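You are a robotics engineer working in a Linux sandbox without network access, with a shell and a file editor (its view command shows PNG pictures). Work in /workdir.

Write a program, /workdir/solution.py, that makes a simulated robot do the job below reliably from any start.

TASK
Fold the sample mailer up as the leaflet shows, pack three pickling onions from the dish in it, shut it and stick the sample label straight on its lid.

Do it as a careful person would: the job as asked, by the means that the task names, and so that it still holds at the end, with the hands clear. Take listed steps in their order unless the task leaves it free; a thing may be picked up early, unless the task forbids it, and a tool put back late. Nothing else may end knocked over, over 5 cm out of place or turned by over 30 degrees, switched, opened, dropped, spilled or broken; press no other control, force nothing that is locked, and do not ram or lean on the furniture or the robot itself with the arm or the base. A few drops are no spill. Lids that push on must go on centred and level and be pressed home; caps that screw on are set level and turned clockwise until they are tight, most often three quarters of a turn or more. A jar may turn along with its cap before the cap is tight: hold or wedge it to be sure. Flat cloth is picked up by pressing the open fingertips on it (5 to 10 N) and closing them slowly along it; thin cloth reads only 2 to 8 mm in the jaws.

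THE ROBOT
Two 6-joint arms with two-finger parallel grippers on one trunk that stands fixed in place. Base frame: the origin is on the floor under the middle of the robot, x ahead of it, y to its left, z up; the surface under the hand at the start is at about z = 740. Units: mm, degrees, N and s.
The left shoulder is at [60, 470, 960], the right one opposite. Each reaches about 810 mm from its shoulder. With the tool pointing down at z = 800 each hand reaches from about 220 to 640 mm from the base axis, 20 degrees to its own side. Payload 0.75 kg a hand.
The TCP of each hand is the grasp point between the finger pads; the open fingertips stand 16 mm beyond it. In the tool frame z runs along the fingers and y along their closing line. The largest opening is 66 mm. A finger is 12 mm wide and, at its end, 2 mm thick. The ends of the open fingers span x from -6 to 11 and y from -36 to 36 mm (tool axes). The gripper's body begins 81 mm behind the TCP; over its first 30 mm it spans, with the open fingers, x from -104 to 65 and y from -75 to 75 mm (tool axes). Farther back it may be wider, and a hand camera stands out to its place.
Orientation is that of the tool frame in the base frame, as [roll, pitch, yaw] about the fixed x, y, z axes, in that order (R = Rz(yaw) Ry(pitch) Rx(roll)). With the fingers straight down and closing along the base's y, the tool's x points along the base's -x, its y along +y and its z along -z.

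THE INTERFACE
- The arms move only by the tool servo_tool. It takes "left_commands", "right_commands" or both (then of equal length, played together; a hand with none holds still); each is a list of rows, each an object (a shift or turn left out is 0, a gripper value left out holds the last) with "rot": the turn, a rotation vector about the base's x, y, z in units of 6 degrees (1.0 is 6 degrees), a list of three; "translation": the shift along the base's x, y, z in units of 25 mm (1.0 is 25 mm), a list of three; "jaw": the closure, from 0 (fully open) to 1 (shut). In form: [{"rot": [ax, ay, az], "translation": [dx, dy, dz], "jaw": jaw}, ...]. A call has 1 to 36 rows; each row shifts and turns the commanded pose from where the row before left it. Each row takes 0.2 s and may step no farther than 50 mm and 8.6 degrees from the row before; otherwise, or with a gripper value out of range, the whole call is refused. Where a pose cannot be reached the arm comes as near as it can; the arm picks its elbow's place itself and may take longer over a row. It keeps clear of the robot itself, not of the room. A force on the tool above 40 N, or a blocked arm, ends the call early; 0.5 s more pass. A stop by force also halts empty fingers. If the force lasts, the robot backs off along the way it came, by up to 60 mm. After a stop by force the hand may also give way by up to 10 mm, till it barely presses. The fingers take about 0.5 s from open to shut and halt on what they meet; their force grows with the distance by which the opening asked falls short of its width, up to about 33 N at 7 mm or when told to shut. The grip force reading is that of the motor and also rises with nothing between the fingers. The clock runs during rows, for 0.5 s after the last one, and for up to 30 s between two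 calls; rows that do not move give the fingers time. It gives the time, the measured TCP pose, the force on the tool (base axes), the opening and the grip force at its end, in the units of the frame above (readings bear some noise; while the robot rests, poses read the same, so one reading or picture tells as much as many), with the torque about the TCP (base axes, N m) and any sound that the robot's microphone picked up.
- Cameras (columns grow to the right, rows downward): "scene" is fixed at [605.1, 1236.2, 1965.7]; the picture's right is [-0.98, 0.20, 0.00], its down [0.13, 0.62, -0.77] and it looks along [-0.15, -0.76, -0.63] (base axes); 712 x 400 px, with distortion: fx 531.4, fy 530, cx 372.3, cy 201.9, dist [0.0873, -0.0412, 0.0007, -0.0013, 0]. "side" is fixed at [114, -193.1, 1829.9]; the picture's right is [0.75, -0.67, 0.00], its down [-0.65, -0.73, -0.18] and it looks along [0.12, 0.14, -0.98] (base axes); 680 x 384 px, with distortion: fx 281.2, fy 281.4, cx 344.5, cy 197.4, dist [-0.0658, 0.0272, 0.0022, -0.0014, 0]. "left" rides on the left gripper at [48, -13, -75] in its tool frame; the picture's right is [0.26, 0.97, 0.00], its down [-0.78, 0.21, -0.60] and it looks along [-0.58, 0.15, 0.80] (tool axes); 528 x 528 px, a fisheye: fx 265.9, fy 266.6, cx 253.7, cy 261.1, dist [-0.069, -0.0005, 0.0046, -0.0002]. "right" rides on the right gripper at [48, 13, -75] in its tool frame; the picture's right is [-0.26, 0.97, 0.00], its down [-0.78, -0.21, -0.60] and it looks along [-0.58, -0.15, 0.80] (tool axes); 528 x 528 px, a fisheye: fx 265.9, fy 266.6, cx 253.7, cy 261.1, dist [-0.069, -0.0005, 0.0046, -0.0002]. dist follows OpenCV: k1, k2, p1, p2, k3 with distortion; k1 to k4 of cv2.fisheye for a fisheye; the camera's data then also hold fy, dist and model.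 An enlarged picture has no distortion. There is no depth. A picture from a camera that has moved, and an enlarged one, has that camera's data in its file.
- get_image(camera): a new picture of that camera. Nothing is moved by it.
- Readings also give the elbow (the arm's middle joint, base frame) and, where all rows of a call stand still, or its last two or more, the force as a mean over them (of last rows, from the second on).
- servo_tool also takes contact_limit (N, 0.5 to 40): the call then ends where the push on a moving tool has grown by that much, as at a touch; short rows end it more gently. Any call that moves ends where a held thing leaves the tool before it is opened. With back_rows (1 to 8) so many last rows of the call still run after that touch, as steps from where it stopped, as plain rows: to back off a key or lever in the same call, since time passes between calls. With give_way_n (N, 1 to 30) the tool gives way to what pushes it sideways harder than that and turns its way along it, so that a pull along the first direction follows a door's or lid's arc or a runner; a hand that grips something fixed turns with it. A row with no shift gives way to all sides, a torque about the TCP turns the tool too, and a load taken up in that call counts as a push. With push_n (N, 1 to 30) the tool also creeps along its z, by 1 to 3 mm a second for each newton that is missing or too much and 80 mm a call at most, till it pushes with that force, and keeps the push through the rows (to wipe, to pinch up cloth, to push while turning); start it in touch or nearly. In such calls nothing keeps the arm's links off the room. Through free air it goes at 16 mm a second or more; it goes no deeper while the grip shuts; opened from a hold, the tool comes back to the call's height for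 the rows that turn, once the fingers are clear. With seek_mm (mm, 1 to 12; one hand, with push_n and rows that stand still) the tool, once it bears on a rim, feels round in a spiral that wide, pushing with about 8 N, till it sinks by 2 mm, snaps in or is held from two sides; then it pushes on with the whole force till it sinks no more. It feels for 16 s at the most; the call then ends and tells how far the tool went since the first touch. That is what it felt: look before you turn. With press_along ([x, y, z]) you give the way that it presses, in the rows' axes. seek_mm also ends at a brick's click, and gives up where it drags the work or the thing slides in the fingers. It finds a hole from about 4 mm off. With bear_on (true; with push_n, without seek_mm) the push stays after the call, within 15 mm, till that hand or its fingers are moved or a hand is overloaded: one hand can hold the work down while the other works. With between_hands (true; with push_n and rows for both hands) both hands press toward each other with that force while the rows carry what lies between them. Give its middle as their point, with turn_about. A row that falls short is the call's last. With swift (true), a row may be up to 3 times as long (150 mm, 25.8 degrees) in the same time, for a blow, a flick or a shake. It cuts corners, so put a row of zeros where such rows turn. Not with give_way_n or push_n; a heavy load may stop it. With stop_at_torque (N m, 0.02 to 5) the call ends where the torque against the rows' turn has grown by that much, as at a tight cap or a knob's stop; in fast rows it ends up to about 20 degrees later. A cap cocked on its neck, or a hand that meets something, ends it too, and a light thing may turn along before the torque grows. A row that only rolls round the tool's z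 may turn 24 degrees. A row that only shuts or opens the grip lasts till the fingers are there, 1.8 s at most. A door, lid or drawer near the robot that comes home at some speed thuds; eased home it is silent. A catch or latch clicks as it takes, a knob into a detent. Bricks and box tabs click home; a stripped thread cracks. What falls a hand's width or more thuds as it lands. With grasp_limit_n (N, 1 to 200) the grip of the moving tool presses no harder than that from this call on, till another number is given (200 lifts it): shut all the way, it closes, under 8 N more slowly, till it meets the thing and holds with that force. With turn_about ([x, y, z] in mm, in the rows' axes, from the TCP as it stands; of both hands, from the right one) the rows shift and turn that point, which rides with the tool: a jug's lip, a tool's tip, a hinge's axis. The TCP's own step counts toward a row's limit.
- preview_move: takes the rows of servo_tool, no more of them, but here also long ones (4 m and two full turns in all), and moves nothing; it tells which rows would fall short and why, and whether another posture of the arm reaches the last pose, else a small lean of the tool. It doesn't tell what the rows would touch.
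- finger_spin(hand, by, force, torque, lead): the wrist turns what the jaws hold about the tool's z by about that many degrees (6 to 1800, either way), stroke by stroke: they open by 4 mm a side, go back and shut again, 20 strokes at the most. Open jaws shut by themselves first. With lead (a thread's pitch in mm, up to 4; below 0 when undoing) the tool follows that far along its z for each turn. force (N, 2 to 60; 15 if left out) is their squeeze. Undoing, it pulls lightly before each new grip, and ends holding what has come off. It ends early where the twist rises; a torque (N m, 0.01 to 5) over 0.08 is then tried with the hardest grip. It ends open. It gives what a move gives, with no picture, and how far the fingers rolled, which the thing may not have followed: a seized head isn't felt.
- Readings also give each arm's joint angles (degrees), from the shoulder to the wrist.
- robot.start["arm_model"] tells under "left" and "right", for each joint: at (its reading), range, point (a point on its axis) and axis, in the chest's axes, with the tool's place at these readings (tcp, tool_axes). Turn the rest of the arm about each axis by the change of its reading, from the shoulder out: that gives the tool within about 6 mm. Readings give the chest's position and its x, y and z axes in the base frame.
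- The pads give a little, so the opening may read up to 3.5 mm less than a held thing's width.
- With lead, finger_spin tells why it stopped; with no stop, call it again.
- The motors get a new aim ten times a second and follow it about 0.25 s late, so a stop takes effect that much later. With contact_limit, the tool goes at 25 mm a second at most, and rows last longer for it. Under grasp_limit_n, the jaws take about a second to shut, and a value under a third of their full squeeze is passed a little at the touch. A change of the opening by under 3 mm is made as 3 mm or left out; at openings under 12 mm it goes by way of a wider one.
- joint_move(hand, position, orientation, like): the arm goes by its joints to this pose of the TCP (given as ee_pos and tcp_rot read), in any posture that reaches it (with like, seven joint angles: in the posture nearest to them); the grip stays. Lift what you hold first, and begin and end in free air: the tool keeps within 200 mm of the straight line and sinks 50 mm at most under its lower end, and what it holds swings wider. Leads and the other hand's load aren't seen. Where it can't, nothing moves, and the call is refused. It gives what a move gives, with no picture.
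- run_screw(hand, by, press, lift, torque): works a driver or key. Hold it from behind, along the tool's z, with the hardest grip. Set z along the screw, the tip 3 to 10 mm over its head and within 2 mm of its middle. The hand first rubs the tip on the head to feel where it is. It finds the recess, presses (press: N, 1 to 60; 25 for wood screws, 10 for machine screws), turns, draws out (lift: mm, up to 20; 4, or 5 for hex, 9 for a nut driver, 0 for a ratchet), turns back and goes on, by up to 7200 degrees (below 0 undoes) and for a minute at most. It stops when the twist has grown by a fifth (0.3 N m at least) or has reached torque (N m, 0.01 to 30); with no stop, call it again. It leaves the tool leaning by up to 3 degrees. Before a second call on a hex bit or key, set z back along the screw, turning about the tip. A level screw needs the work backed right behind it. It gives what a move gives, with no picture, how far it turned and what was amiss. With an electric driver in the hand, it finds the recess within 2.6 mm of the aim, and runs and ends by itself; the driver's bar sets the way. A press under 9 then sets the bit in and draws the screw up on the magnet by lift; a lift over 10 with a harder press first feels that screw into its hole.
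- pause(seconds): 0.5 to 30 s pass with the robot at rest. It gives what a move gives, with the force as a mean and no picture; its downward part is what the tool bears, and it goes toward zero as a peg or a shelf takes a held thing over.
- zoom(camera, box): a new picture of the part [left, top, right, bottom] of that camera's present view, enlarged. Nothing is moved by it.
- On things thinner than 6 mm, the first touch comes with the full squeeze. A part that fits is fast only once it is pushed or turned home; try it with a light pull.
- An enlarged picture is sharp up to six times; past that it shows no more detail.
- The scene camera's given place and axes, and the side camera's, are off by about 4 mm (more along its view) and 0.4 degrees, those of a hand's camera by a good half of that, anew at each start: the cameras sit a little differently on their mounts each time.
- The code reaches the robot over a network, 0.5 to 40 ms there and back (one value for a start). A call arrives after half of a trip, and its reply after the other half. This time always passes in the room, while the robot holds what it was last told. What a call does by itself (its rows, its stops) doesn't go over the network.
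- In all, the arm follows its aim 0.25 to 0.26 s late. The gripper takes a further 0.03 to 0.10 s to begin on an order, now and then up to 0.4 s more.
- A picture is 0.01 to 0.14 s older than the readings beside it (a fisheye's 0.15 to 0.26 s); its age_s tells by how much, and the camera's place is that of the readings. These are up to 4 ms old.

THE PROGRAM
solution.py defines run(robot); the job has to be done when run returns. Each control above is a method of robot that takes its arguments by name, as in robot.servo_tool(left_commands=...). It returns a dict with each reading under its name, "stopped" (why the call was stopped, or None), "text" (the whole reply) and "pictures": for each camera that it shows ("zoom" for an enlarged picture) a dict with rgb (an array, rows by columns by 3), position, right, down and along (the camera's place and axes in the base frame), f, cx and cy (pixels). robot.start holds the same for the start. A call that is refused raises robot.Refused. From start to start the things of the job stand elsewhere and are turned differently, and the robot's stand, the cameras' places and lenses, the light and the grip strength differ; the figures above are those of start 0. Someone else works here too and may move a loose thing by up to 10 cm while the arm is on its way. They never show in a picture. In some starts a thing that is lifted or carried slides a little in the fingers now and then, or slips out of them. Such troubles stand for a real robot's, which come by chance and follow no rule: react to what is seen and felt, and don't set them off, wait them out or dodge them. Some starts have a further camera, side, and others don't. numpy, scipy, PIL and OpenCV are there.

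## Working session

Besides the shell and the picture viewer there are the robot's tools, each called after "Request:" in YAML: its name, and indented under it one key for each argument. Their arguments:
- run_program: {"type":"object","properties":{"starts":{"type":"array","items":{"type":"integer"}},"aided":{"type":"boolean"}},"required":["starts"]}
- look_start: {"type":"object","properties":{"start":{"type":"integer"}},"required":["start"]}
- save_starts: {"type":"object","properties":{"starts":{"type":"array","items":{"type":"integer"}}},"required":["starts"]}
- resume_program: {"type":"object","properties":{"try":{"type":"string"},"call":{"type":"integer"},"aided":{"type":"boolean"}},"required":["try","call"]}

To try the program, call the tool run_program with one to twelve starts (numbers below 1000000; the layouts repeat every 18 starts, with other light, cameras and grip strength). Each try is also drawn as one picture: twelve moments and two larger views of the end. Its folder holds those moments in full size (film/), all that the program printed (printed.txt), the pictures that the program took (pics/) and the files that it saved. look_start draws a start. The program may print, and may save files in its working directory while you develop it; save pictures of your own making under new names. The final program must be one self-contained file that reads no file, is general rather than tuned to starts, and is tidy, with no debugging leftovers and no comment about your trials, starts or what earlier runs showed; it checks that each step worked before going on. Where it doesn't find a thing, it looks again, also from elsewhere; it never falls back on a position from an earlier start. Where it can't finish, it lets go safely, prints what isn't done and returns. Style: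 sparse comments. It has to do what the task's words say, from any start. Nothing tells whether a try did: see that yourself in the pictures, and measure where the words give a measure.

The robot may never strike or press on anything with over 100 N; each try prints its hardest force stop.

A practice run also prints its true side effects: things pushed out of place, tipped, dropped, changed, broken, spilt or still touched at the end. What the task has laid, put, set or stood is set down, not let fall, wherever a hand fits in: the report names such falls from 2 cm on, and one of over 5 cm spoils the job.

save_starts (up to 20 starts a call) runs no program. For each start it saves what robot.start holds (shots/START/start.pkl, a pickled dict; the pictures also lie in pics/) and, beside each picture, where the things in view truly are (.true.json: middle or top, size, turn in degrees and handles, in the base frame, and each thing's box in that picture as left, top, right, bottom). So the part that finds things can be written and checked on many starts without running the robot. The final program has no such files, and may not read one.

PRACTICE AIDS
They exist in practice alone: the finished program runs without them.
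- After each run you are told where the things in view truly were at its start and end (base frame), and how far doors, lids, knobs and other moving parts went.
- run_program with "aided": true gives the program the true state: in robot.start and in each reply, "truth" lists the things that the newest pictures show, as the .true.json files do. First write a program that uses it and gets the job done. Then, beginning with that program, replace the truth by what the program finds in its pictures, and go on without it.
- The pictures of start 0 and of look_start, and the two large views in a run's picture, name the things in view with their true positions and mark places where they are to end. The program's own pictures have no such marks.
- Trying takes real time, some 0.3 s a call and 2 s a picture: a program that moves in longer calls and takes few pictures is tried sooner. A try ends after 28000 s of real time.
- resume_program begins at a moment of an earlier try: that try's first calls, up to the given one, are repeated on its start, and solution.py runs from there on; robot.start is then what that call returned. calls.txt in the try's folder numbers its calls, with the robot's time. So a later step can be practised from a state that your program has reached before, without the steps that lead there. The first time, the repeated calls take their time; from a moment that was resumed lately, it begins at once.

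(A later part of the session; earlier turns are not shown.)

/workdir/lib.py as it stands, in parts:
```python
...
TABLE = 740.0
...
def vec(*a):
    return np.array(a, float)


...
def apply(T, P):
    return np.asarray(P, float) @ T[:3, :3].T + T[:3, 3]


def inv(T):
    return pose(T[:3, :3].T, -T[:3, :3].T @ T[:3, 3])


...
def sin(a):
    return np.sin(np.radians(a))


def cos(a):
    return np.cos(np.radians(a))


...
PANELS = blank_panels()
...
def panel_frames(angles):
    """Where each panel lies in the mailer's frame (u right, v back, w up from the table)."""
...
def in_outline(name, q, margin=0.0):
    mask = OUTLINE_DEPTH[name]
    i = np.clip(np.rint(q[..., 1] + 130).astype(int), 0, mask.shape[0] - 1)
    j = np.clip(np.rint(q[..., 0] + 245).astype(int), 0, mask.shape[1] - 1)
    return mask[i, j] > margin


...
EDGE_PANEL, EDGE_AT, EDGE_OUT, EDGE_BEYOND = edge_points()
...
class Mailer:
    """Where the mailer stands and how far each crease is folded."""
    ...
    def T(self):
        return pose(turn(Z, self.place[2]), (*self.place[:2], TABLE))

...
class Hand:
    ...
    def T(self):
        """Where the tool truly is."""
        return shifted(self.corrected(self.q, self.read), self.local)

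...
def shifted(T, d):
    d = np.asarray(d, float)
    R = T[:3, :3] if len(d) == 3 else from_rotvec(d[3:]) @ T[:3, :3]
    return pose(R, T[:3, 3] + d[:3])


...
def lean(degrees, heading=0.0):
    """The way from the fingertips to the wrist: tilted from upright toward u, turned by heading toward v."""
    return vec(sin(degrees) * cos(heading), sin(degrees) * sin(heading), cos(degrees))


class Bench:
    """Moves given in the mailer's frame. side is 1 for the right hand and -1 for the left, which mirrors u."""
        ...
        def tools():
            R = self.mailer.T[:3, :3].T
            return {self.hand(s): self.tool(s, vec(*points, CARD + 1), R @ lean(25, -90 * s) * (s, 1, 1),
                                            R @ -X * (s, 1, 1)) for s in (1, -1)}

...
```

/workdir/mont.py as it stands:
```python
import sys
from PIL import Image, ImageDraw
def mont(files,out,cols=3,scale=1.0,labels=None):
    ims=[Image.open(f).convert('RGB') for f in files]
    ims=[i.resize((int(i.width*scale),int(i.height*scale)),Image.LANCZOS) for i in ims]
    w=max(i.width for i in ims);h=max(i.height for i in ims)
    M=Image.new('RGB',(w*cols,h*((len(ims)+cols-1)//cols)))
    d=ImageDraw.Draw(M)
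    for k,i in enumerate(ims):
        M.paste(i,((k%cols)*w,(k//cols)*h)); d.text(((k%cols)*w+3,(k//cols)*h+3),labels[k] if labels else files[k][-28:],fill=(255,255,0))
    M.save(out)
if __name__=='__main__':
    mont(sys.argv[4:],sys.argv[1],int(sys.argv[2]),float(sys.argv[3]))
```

View /workdir/v/a.png

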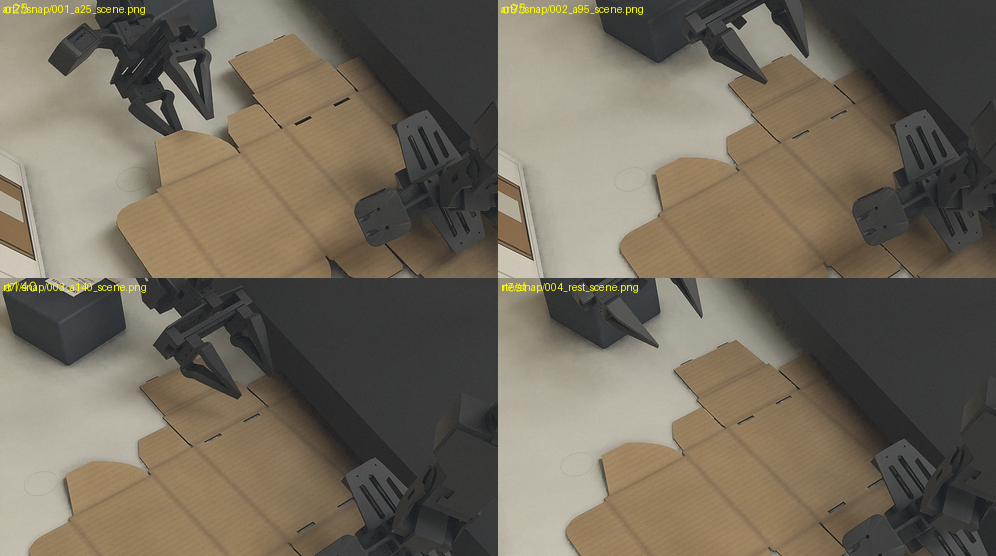

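```bash
cd /workdir
cat > clr.py <<'E'
from lib import *
np.set_printoptions(precision=1,suppress=True,linewidth=200)
BODY={'rail':((-25,-77,-112),(25,77,-82)),'cam':((40,-32,-100),(65,32,-75)),'lump':((-104,-27,-150),(-30,27,-105)),'wrist':((-35,-35,-235),(35,35,-112))}
def boxes(gap):
    B=dict(BODY)
    for k,z in enumerate(range(6,-80,-11)):
        d=16-z+5;hx=min(29,7+d*.27)
        for s in (1,-1):
            a,b=gap/2+d*.06,gap/2+2+d*.38
            B[f'f{k}{"+-"[s<0]}']=((2-hx,min(s*a,s*b),z-11),(2+hx,max(s*a,s*b),z))
    return list(B),np.array([b[0] for b in B.values()],float),np.array([b[1] for b in B.values()],float)
def _pts(lo,hi,step=14):
    g=np.stack(np.meshgrid(*[np.linspace(a,b,max(2,int((b-a)/step)+1)) for a,b in zip(lo,hi)],indexing='ij'),-1).reshape(-1,3)
    return g[np.any((g==lo)|(g==hi),1)]
_c={}
def body(gap):
    gap=round(gap)
    if gap not in _c:
        n,lo,hi=boxes(gap);_c[gap]=(n,lo,hi,np.vstack([_pts(a,b) for a,b in zip(lo,hi)]),np.vstack([_pts(a,b) for a,b in zip(lo[:4],hi[:4])]))
    return _c[gap]
G=np.mgrid[-240:240:12,-125:295:12,0:1].reshape(3,-1).T.astype(float)
PP={n:np.vstack([G[in_outline(n,G)],EDGE_AT[EDGE_PANEL==k][::2]]) for k,n in enumerate(PANELS)}
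def cloud(states,skip=()):
    P=[];N=[]
    for a in states:
        a={k+s if k+s in PANELS else k:v for k,v in a.items() for s in 'LR'}
        for n,F in panel_frames(a).items():
            if n in skip: continue
            p=apply(F,PP[n]);p=p[p[:,2]>4]
            P.append(p);N+= [n]*len(p)
    return np.vstack(P),N
def dist(T,gap,P,first=0,last=99):
    n,lo,hi,_,_=body(gap)
    if not len(P): return 999,'',0
    q=apply(inv(T),P)[:,None];d=np.maximum(lo[first:last]-q,q-hi[first:last]);d=np.linalg.norm(np.maximum(d,0),axis=2)+np.minimum(d.max(2),0)
    i,j=np.unravel_index(d.argmin(),d.shape);return d[i,j],n[first+j],i
def clear(T,gap,C,x0,other=None,fingers=True,room=265):
    """T in the mailer frame (yaw -90). list of (clearance, what)"""
    A=apply(T,body(gap)[3]);Bd=apply(T,body(gap)[4]);out=[]
    d,p,i=dist(T,gap,C[0],0,99 if fingers else 4)
    if len(C[0]): out.append((d-1.5,p+'-'+C[1][i]))
    out.append((np.maximum(A[:,1]+x0-175,np.maximum(A[:,2]-110,65-A[:,2])).min(),'platform'))
    out.append((Bd[:,2].min()-3,'table'))
    out.append((np.maximum(room-A[:,0],A[:,2]-78).min(),'feeder'))
    out.append((np.maximum(A[:,0]+275,A[:,2]-48).min(),'onions'))
    if other: out.append((dist(other[0],other[1],A)[0]-10,'hands'))
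    return sorted(out)
class _R: left=right=None
B0=Bench(_R(),Mailer(0,0,0))
def tool(*a,**k): return shifted(B0.tool(*a,**k),(0,0,-TABLE))
def cam(tilt,heading,roll):
    """camera side: roll 0 = toward the robot when heading is 0, 90 = up/inward"""
    b=lean(tilt,heading);h=vec(sin(heading),-cos(heading),0);return h*cos(roll)+np.cross(h,b)*sin(roll)
def show(c,n=3): return ' '.join(f'{w}:{d:.0f}' for d,w in c[:n])
def search(f,x,lo,hi,n=500,seed=0):
    r=np.random.default_rng(seed);x=np.array(x,float);lo=np.array(lo,float);hi=np.array(hi,float);best=f(x)
    for k in range(n):
        y=np.clip(x+r.normal(size=len(x))*(hi-lo)*(0.3 if k<n/3 else 0.05)*(r.random(len(x))<.6),lo,hi);v=f(y)
        if v>best: best,x=v,y
    return x,best
E
cat > t.py <<'E'
from clr import *
print(cam(30,0,90))
for top in (95,105,115):
  C=cloud([{'back':a,'lid':l} for a,l in ((60,5),(75,8),(85,10),(top,10))])
  for x0 in (275,290):
    def c(x): return clear(tool(-1,vec(x[0],x[1],4),lean(x[2],x[3]),cam(*x[2:])),0,C,x0)
    for r in (0,90,-90):
        x,b=search(lambda x:c(x)[0][0],(50,0,40,-20,r),(20,-15,10,-70,r-50),(55,30,55,30,r+50),250)
        if b>3: print(top,x0,x,show(c(x)))
E
time python3 t.py
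```

```text
[-0.9 -0.   0.5]
95 275 [ 55.   -0.1  48.6 -16.5   4.1] table:7 lump-wingL:7 platform:8
95 290 [ 51.2 -12.1  46.3 -15.1  12.1] table:10 rail-lid:11 platform:12
105 290 [ 44.8 -15.   49.9 -20.5   4.5] lump-wingL:3 table:4 platform:5
real	0m18.727s
user	0m18.631s
sys	0m0.107s
```

```bash
cd /workdir && ls && wc -l src/*.py exp/*.py *.py && cat mk.sh last.sh
```

```text
clr.py
dbg.py
dry.py
exp
geo.py
last.sh
lib.py
mk.sh
mont.py
pics
runs
shots
solution.py
src
start0
summ.py
t.py
v
    72 src/a_head.py
    68 src/b_cam.py
    87 src/c_model.py
   203 src/d_fit.py
   145 src/e_arm.py
   101 src/f_rig.py
   108 src/g_job.py
   121 exp/dev.py
    21 exp/e1.py
    24 exp/e10.py
    19 exp/e2.py
    15 exp/e3.py
    19 exp/e4.py
    20 exp/e5.py
    13 exp/e6.py
    30 exp/e7.py
    24 exp/e8.py
    10 exp/e9.py
    42 exp/rig0.py
    60 clr.py
    18 dbg.py
    20 dry.py
    24 geo.py
   784 lib.py
    13 mont.py
   929 solution.py
    14 summ.py
     9 t.py
  3013 total
#!/bin/bash
cd /workdir; cat src/*.py "$@" > solution.py; cat src/*.py > lib.py; python3 -c "import ast;ast.parse(open('solution.py').read())"
#!/bin/bash
cd /workdir; d=${D:-$(ls -dt runs/*/ | head -1)}; echo $d; cat $d/log.txt | grep -v "${V:-^zzz}" | cut -c1-${W:-220} | tail -${N:-60}; tail -2 $d/printed.txt
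if [ -d $d/snap ]; then python3 mont.py v/a.png ${1:-3} ${2:-0.9} $d/snap/*.png; else python3 -c "from PIL import Image;Image.new('RGB',(8,8)).save('v/a.png')"; fi
grep -h '^saved' $d/log.txt | while read a n b t; do echo "$n -> call $(grep " $t s " $d/calls.txt | tail -1)"; done
```

```bash
cd /workdir && cat src/a_head.py src/b_cam.py src/c_model.py src/d_fit.py
```

```text
"""Fold the sample mailer, pack three onions in it, shut it and label it."""
import cv2
import numpy as np
from scipy import ndimage
from scipy.optimize import least_squares
from scipy.spatial.transform import Rotation, Slerp

TABLE = 740.0
X, Y, Z = np.eye(3)


class Failed(Exception):
    pass


class OutOfReach(Failed):
    pass


def vec(*a):
    return np.array(a, float)


def unit(v):
    v = np.asarray(v, float)
    return v / np.linalg.norm(v)


def turn(axis, degrees):
    return Rotation.from_rotvec(unit(axis) * np.radians(degrees)).as_matrix()


def rotvec(R):
    return np.degrees(Rotation.from_matrix(R).as_rotvec())


def from_rotvec(v):
    return Rotation.from_rotvec(np.radians(v)).as_matrix()


def pose(R=np.eye(3), p=(0, 0, 0)):
    T = np.eye(4)
    T[:3, :3], T[:3, 3] = R, p
    return T


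def apply(T, P):
    return np.asarray(P, float) @ T[:3, :3].T + T[:3, 3]


def inv(T):
    return pose(T[:3, :3].T, -T[:3, :3].T @ T[:3, 3])


def wrap(a):
    return (a + 180) % 360 - 180


def sin(a):
    return np.sin(np.radians(a))


def cos(a):
    return np.cos(np.radians(a))


def aim(z, x):
    """Tool axes with the fingers along z and the camera's side toward x."""
    z = unit(z)
    x = unit(x - np.dot(x, z) * z)
    return np.column_stack([x, np.cross(z, x), z])


class View:
    """A picture with its camera."""

    def __init__(self, picture):
        self.rgb = picture["rgb"]
        axes = np.column_stack([picture["right"], picture["down"], picture["along"]])
        self.T = pose(Rotation.from_matrix(axes).as_matrix(), picture["position"])
        self.f = vec(picture["f"], picture.get("fy", picture["f"]))
        self.c = vec(picture["cx"], picture["cy"])
        self.k = picture.get("dist")
        self.fisheye = picture.get("model") == "fisheye"

    def project(self, P, T=None):
        q = apply(inv(self.T if T is None else T), P)
        x, y, z = q[..., 0], q[..., 1], q[..., 2]
        k = self.k
        if self.fisheye:
            r = np.hypot(x, y) + 1e-9
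            t = np.minimum(np.arctan2(r, z), 1.6)
            s = t * t
            g = t * (1 + s * (k[0] + s * (k[1] + s * (k[2] + s * k[3])))) / r
            u, v = x * g, y * g
        else:
            z = np.maximum(z, 1e-3)
            u, v = np.clip(x / z, -1.8, 1.8), np.clip(y / z, -1.8, 1.8)
            if k is not None:
                s = u * u + v * v
                g = 1 + np.minimum(s, 2) * (k[0] + np.minimum(s, 2) * k[1])
                u, v = (u * g + 2 * k[2] * u * v + k[3] * (s + 2 * u * u),
                        v * g + k[2] * (s + 2 * v * v) + 2 * k[3] * u * v)
        return np.stack([u, v], -1) * self.f + self.c

    def rays(self, pixels, T=None):
        q = (np.asarray(pixels, float).reshape(-1, 2) - self.c) / self.f
        if self.fisheye:
            k, d = self.k, np.linalg.norm(q, axis=1) + 1e-9
            t = d.copy()
            for _ in range(12):
                s = t * t
                t = d / (1 + s * (k[0] + s * (k[1] + s * (k[2] + s * k[3]))))
            r = np.column_stack([q * (np.sin(t) / d)[:, None], np.cos(t)])
        else:
            if self.k is not None:
                q = cv2.undistortPoints(q[:, None], np.eye(3), np.array(self.k, float))[:, 0]
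            r = np.column_stack([q, np.ones(len(q))])
            r /= np.linalg.norm(r, axis=1)[:, None]
        return r @ (self.T if T is None else T)[:3, :3].T

    def on_level(self, pixels, z):
        r, o = self.rays(pixels), self.T[:3, 3]
        return o + r * ((z - o[2]) / r[:, 2])[:, None]

    def inside(self, uv, margin=3):
        h, w = self.rgb.shape[:2]
        ok = (uv[..., 0] > margin) & (uv[..., 0] < w - 1 - margin)
        ok &= (uv[..., 1] > margin) & (uv[..., 1] < h - 1 - margin)
        if self.fisheye:
            ok &= np.linalg.norm((uv - self.c) / self.f, axis=-1) < 0.98
        return ok


def sample(image, uv):
    uv = np.asarray(uv, np.float32)
    flat = uv.reshape(-1, uv.shape[-2], 2)
    out = cv2.remap(image, flat[..., 0], flat[..., 1], cv2.INTER_LINEAR)
    return out.reshape(uv.shape[:-1] + image.shape[2:])


CARD = 3.0


def blank_panels():
    """Panels of the flat blank: parent, a point on the crease, the way out, outline."""
    def both(half):
        return half + [(-u, v) for u, v in half[::-1]]

    notch = [(10 * cos(a), -121.4 + 10 * sin(a)) for a in (0, 30, 60, 89)]
    panels = {
        "base": (None, (0, 0), (0, 1), both([(98.3, -56.5), (98.3, 56.5)])),
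        "front": ("base", (0, -56.5), (0, -1), both(notch[::-1] + [(95, -121.4), (95, -56.5)])),
        "back": ("base", (0, 56.5), (0, 1), both([(95, 56.5), (95, 121.4)])),
        "lid": ("back", (0, 121.4), (0, 1), both([(87.3, 121.4), (87.3, 231.2)])),
        "tuck": ("lid", (0, 231.2), (0, 1), both(
            [(82.3, 231.2), (82.3, 268), (80.3, 277), (76, 283), (70, 287.5), (62, 289.3)])),
    }
    ear = [(95, 58.8), (143.5, 58.8), (147, 62), (147, 103), (123.5, 117.6), (95, 119)]
    wing = [(87.3, 123), (101.7, 126.7), (113.3, 133.7), (123.3, 143), (135, 156.3),
            (142.5, 170), (142.5, 203.5), (87.3, 223.3)]
    for s, side in ((1, "R"), (-1, "L")):
        for name, parent, u, outline in (
                ("outer", "base", 98.3, [(98.3, -57.7), (163.2, -57.7), (163.2, 57.7), (98.3, 57.7)]),
                ("top", "outer" + side, 163.2, [(163.2, -54), (170.1, -53.6), (170.1, 53.6), (163.2, 54)]),
                ("inner", "top" + side, 170.1, [(170.1, -53.6), (234.3, -50.7), (234.3, 50.7), (170.1, 53.6)]),
                ("backear", "back", 95, ear),
                ("frontear", "front", 95, [(a, -b) for a, b in ear[::-1]]),
                ("wing", "lid", 87.3, wing)):
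            panels[name + side] = (parent, (s * u, 0), (s, 0), [(s * a, b) for a, b in outline[::s]])
    return panels


PANELS = blank_panels()
CREASES = list(PANELS)[1:]


def panel_frames(angles):
    """Where each panel lies in the mailer's frame (u right, v back, w up from the table)."""
    frames = {"base": pose(p=(0, 0, CARD / 2))}
    for name in CREASES:
        parent, at, out, _ = PANELS[name]
        c, s = cos(angles.get(name, 0)), sin(angles.get(name, 0))
        d, p = vec(*out, 0), vec(*at, 0)
        R = np.eye(3) + (c - 1) * (np.outer(d, d) + np.outer(Z, Z)) + s * (np.outer(Z, d) - np.outer(d, Z))
        frames[name] = frames[parent] @ pose(R, p - R @ p)
    return frames


def in_outline(name, q, margin=0.0):
    mask = OUTLINE_DEPTH[name]
    i = np.clip(np.rint(q[..., 1] + 130).astype(int), 0, mask.shape[0] - 1)
    j = np.clip(np.rint(q[..., 0] + 245).astype(int), 0, mask.shape[1] - 1)
    return mask[i, j] > margin


def outline_depth(outline):
    mask = np.zeros((430, 490), np.uint8)
    cv2.fillPoly(mask, [np.rint((np.array(outline) + (245, 130)) * 16).astype(np.int32)], 1, shift=4)
    return (ndimage.distance_transform_edt(mask) - ndimage.distance_transform_edt(1 - mask)).astype(np.float32)


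OUTLINE_DEPTH = {name: outline_depth(p[3]) for name, p in PANELS.items()}


def edge_points(step=5.0):
    """Points along the panels' borders: panel, place, outward normal, and the panel beyond, if any."""
    rows = []
    for k, (name, (parent, _, _, outline)) in enumerate(PANELS.items()):
        outline = np.array(outline, float)
        joined = [n for n, p in PANELS.items() if p[0] == name or n == parent]
        for a, b in zip(outline, np.roll(outline, -1, 0)):
            length = np.linalg.norm(b - a)
            if length < 4.5:
                continue
            n = vec(b[1] - a[1], a[0] - b[0]) / length
            count = max(1, int(length / step))
            for t in (np.arange(count) + 0.5) / count:
                p = a + t * (b - a)
                beyond = [list(PANELS).index(m) for m in joined if in_outline(m, p + 2 * n)]
                rows.append((k, *p, 0, *n, 0, beyond[0] if beyond else -1))
    rows = np.array(rows)
    return rows[:, 0].astype(int), rows[:, 1:4], rows[:, 4:7], rows[:, 7].astype(int)


EDGE_PANEL, EDGE_AT, EDGE_OUT, EDGE_BEYOND = edge_points()


class Shot(View):
    """A view prepared for finding card in it, with what is known of its camera's error."""

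    def __init__(self, picture, source=None, sigma=(0.7, 0.2)):
        super().__init__(picture)
        self.given, self.source, self.sigma = self.T, source, np.repeat(sigma, 3)
        self.state = source.state() if source else None
        self.place()
        self.balance()

    def place(self):
        """Puts the camera where the calibration of its source says."""
        self.start, self.pivot, self.basis = self.given, self.given[:3, 3], None
        if self.source:
            self.start, self.pivot, self.basis = self.source.camera(self.given, self.state)
        self.T, self.error = self.start, np.zeros(6)

    def balance(self):
        grid = np.mgrid[190:620:8, -480:480:8, TABLE:TABLE + 1].reshape(3, -1).T
        uv = self.project(grid)
        rgb = cv2.GaussianBlur(self.rgb.astype(np.float32), (0, 0), 0.7)
        seen = sample(rgb, uv[None])[0][self.inside(uv)]
        if len(seen) < 30:
            seen = rgb[::8, ::8].reshape(-1, 3)
        seen = seen[seen[:, 2] >= np.percentile(seen[:, 2], 97) * 0.75]
        self.colour = c = rgb / np.maximum(np.median(seen, 0), 1)
        self.light = c.mean(2)
        self.warm = c[..., 0] - c[..., 2]
        soft = cv2.GaussianBlur(c, (0, 0), 0.8)
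        self.ratio = 2 * (soft[..., 0] - soft[..., 2]) / (soft[..., 0] + soft[..., 2] + 0.08)
        self.card = np.clip((self.ratio - 0.2) / 0.16, 0, 1)
        self.clear = (1 - self.card) * np.clip((self.light - 0.33) / 0.12, 0, 1)

    def moved(self, error):
        R = from_rotvec(error[3:])
        return pose(R, self.pivot + error[:3] - R @ self.pivot) @ self.start


class Mailer:
    """Where the mailer stands and how far each crease is folded."""

    def __init__(self, x, y, yaw, angles=None):
        self.place = vec(x, y, yaw)
        self.angles = dict.fromkeys(CREASES, 0.0)
        self.angles.update(angles or {})

    def copy(self):
        return Mailer(*self.place, self.angles)

    @property
    def T(self):
        return pose(turn(Z, self.place[2]), (*self.place[:2], TABLE))

    def frames(self):
        T = self.T
        return np.array([T @ F for F in panel_frames(self.angles).values()])


def first_hit(frames, origin, points, skip):
    """For each line of sight, the nearest panel crossed and how far along (1 is at the point)."""
    near, which = np.full(len(points), np.inf), np.full(len(points), -1)
    for k, name in enumerate(PANELS):
        to_panel = inv(frames[k])
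        o = apply(to_panel, origin)
        d = apply(to_panel, points) - o
        t = -o[2] / np.where(np.abs(d[:, 2]) < 1e-9, 1e-9, d[:, 2])
        hit = (t > 0) & (t < near) & (skip != k) & in_outline(name, o + d * t[:, None])
        near[hit], which[hit] = t[hit], k
    return near, which


def visible_edges(shot, frames):
    """Model edges in view: panel, point on it, pixel, pixel normal, whether on the outline."""
    eye = shot.T[:3, 3]
    facing = np.einsum("ki,ki->k", frames[:, :3, 2], eye - frames[:, :3, 3])
    F = frames[EDGE_PANEL]
    local = EDGE_AT + np.outer(np.sign(facing)[EDGE_PANEL] * CARD / 2, Z)
    crease = EDGE_BEYOND >= 0
    local[crease] += EDGE_OUT[crease] * 1.0
    P = np.einsum("kij,kj->ki", F[:, :3, :3], local) + F[:, :3, 3]
    out = np.einsum("kij,kj->ki", F[:, :3, :3], EDGE_OUT)
    along = np.cross(F[:, :3, 2], out)
    uv = shot.project(P)
    t = shot.project(P + along * 0.5) - uv
    n = np.column_stack([t[:, 1], -t[:, 0]]) / (np.linalg.norm(t, axis=1)[:, None] + 1e-9)
    spread = np.einsum("ki,ki->k", n, shot.project(P + out) - uv)
    n *= np.sign(spread)[:, None]
    distance = np.linalg.norm(P - eye, axis=1)
    near, _ = first_hit(frames, eye, P - out * 2, EDGE_PANEL)
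    ok = shot.inside(uv, 6) & ((1 - near) * distance < 4) & (np.abs(spread) > 0.1)
    ok &= np.abs(facing[EDGE_PANEL]) / distance > 0.12
    beside = eye + shot.rays(uv + n * 5) * distance[:, None]
    near, behind = first_hit(frames, eye, beside, EDGE_PANEL)
    near2, _ = first_hit(frames, eye, eye + shot.rays(uv + n * 2.5) * distance[:, None], EDGE_PANEL)
    outline = (behind < 0) & ~np.isfinite(near2)
    bent = np.einsum("ki,ki->k", F[:, :3, 2], frames[behind][:, :3, 2]) < 0.9
    gap = np.abs(np.einsum("ki,ki->k", frames[behind][:, :3, 2], P - frames[behind][:, :3, 3]))
    inner = (behind >= 0) & ((gap > 7) | (crease & bent & (behind == EDGE_BEYOND)))
    outline &= ~crease | (np.einsum("ki,ki->k", F[:, :3, 2], frames[EDGE_BEYOND][:, :3, 2]) < 0.9)
    ok &= outline | inner
    return EDGE_PANEL[ok], local[ok], uv[ok], n[ok], outline[ok]


def find_edges(shot, uv, n, outline, reach):
    """How far along each normal the edge shows in the picture, and how surely."""
    d = np.arange(-reach - 7, reach + 8)
    side = np.column_stack([-n[:, 1], n[:, 0]])
    line = uv[:, None] + n[:, None] * d[None, :, None]
    valid = shot.inside(line, 1)
    stack = np.dstack([shot.card, shot.clear, shot.warm, np.log(shot.colour[..., 0] + 0.05)])
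    profile = sum(sample(stack, line + side[:, None] * k) for k in (-1.5, 0, 1.5)) / 3
    card, clear, warm, red = np.moveaxis(profile, -1, 0)

    def window(a, first, last):
        return sum(np.roll(a, -k, 1) for k in range(first, last + 1)) / (last - first + 1)

    fall = (np.roll(warm, 1, 1) - np.roll(warm, -1, 1)) / (window(warm, -4, -2).clip(0.03) + 0.02)
    rim = window(card * valid, -4, -2) * window(clear * valid, 3, 5) * np.clip(fall, 0, 1) / 0.4
    step = np.abs(np.roll(red, 1, 1) - np.roll(red, -1, 1))
    fold = window(card * valid, -5, -2) * window(card * valid, 2, 5) * np.clip(step / 0.16, 0, 1.5) * 0.7
    score = np.where(outline[:, None], rim, fold)[:, 6:-6]
    d = d[6:-6]
    best = np.argmax(np.minimum(score[:, 1:-1], 1) * (1 - 0.5 * (d[1:-1] / (reach + 1.0)) ** 2)
                     + 0.01 * score[:, 1:-1], 1) + 1
    k = np.arange(len(uv))
    for _ in range(2):
        best = np.clip(best + np.argmax([score[k, best + j] for j in (-1, 0, 1)], 0) - 1, 1, len(d) - 2)
    a, b, c = score[k, best - 1], score[k, best], score[k, best + 1]
    shift = np.clip(0.5 * (c - a) / np.maximum(2 * b - a - c, 1e-6), -0.5, 0.5)
    weight = np.clip((b - 0.25) / 0.35, 0, 1) * np.where(outline, 1, 0.5)
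    return d[best] + shift, weight


def fit(mailer, shots, place_sigma=(5, 5, 2), free=None, reaches=(24, 14, 8, 4, 3), learn=False):
    """Moves the model and the cameras till the edges match. free: crease -> doubt in degrees."""
    free = free or {}
    names = list(free)
    count = 3 + len(names)
    prior = np.r_[mailer.place, [mailer.angles[c] for c in names], np.zeros(6 * len(shots))]
    sigma = np.concatenate([place_sigma, list(free.values())] + [s.sigma for s in shots])
    spread = np.diag(sigma ** 2.0)
    bases = {}
    for i, shot in enumerate(shots):
        if shot.source:
            B = bases.setdefault(shot.source, np.zeros((len(sigma), shot.basis.shape[1])))
            B[count + 6 * i:count + 6 * i + 6] = shot.basis
    for source, B in bases.items():
        spread += B @ source.spread @ B.T
    stiffness = np.linalg.inv(spread)
    x = np.concatenate([prior[:count]] + [s.error for s in shots])

    def model(x):
        return Mailer(*x[:3], {**mailer.angles, **dict(zip(names, x[3:count]))})

    def world(frames, panel, local):
        F = frames[panel]
        return np.einsum("kij,kj->ki", F[:, :3, :3], local) + F[:, :3, 3]

    for reach in reaches:
        frames = model(x).frames()
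        nudged = [model(x + 0.05 * e).frames() for e in np.eye(len(x))[:count]]
        rows = []
        for i, shot in enumerate(shots):
            mine = slice(count + 6 * i, count + 6 * i + 6)
            shot.T = shot.moved(x[mine])
            panel, local, uv, n, outline = visible_edges(shot, frames)
            shot.matches = None
            if not len(uv):
                continue
            d, w = find_edges(shot, uv, n, outline, reach)
            J = np.zeros((len(uv), len(x)))
            for j in range(count):
                J[:, j] = np.sum(n * (shot.project(world(nudged[j], panel, local)) - uv), 1) / 0.05
            P = world(frames, panel, local)
            for j, e in enumerate(np.eye(6)):
                J[:, mine.start + j] = np.sum(n * (shot.project(P, shot.moved(x[mine] + 0.05 * e)) - uv), 1) / 0.05
            shot.matches = (uv, n, d, w, outline, panel)
            rows.append((J, d, w))
        if not rows:
            break
        J, d, w = (np.concatenate(a) for a in zip(*rows))
        step = np.zeros(len(x))
        for scale in (0.6, 0.4, 0.25, 0.25):
            scale = max(reach * scale, 1.0)
            W = w / (1 + ((d - J @ step) / scale) ** 2) ** 2 / (9 + 2 * scale ** 2)
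            H = J.T @ (J * W[:, None]) + stiffness
            step = np.linalg.solve(H, J.T @ (W * d) + stiffness @ (prior - x))
        x = x + step
    found = model(x)
    found.doubt = dict(zip(["x", "y", "yaw"] + names, np.sqrt(np.diag(np.linalg.inv(H))))) if rows else {}
    found.support = float(np.sum(w * (np.abs(d - J @ step) < 1.5))) if rows else 0.0
    found.cost = float((x - prior) @ stiffness @ (x - prior))
    for i, shot in enumerate(shots):
        shot.error = x[count + 6 * i:count + 6 * i + 6]
        shot.T = shot.moved(shot.error)
    if learn and rows:
        for source, B in bases.items():
            gain = source.spread @ B.T @ stiffness
            source.errors = source.errors + gain @ (x - prior)
            source.spread = source.spread - gain @ (spread - np.linalg.inv(H)) @ gain.T
    return found
```

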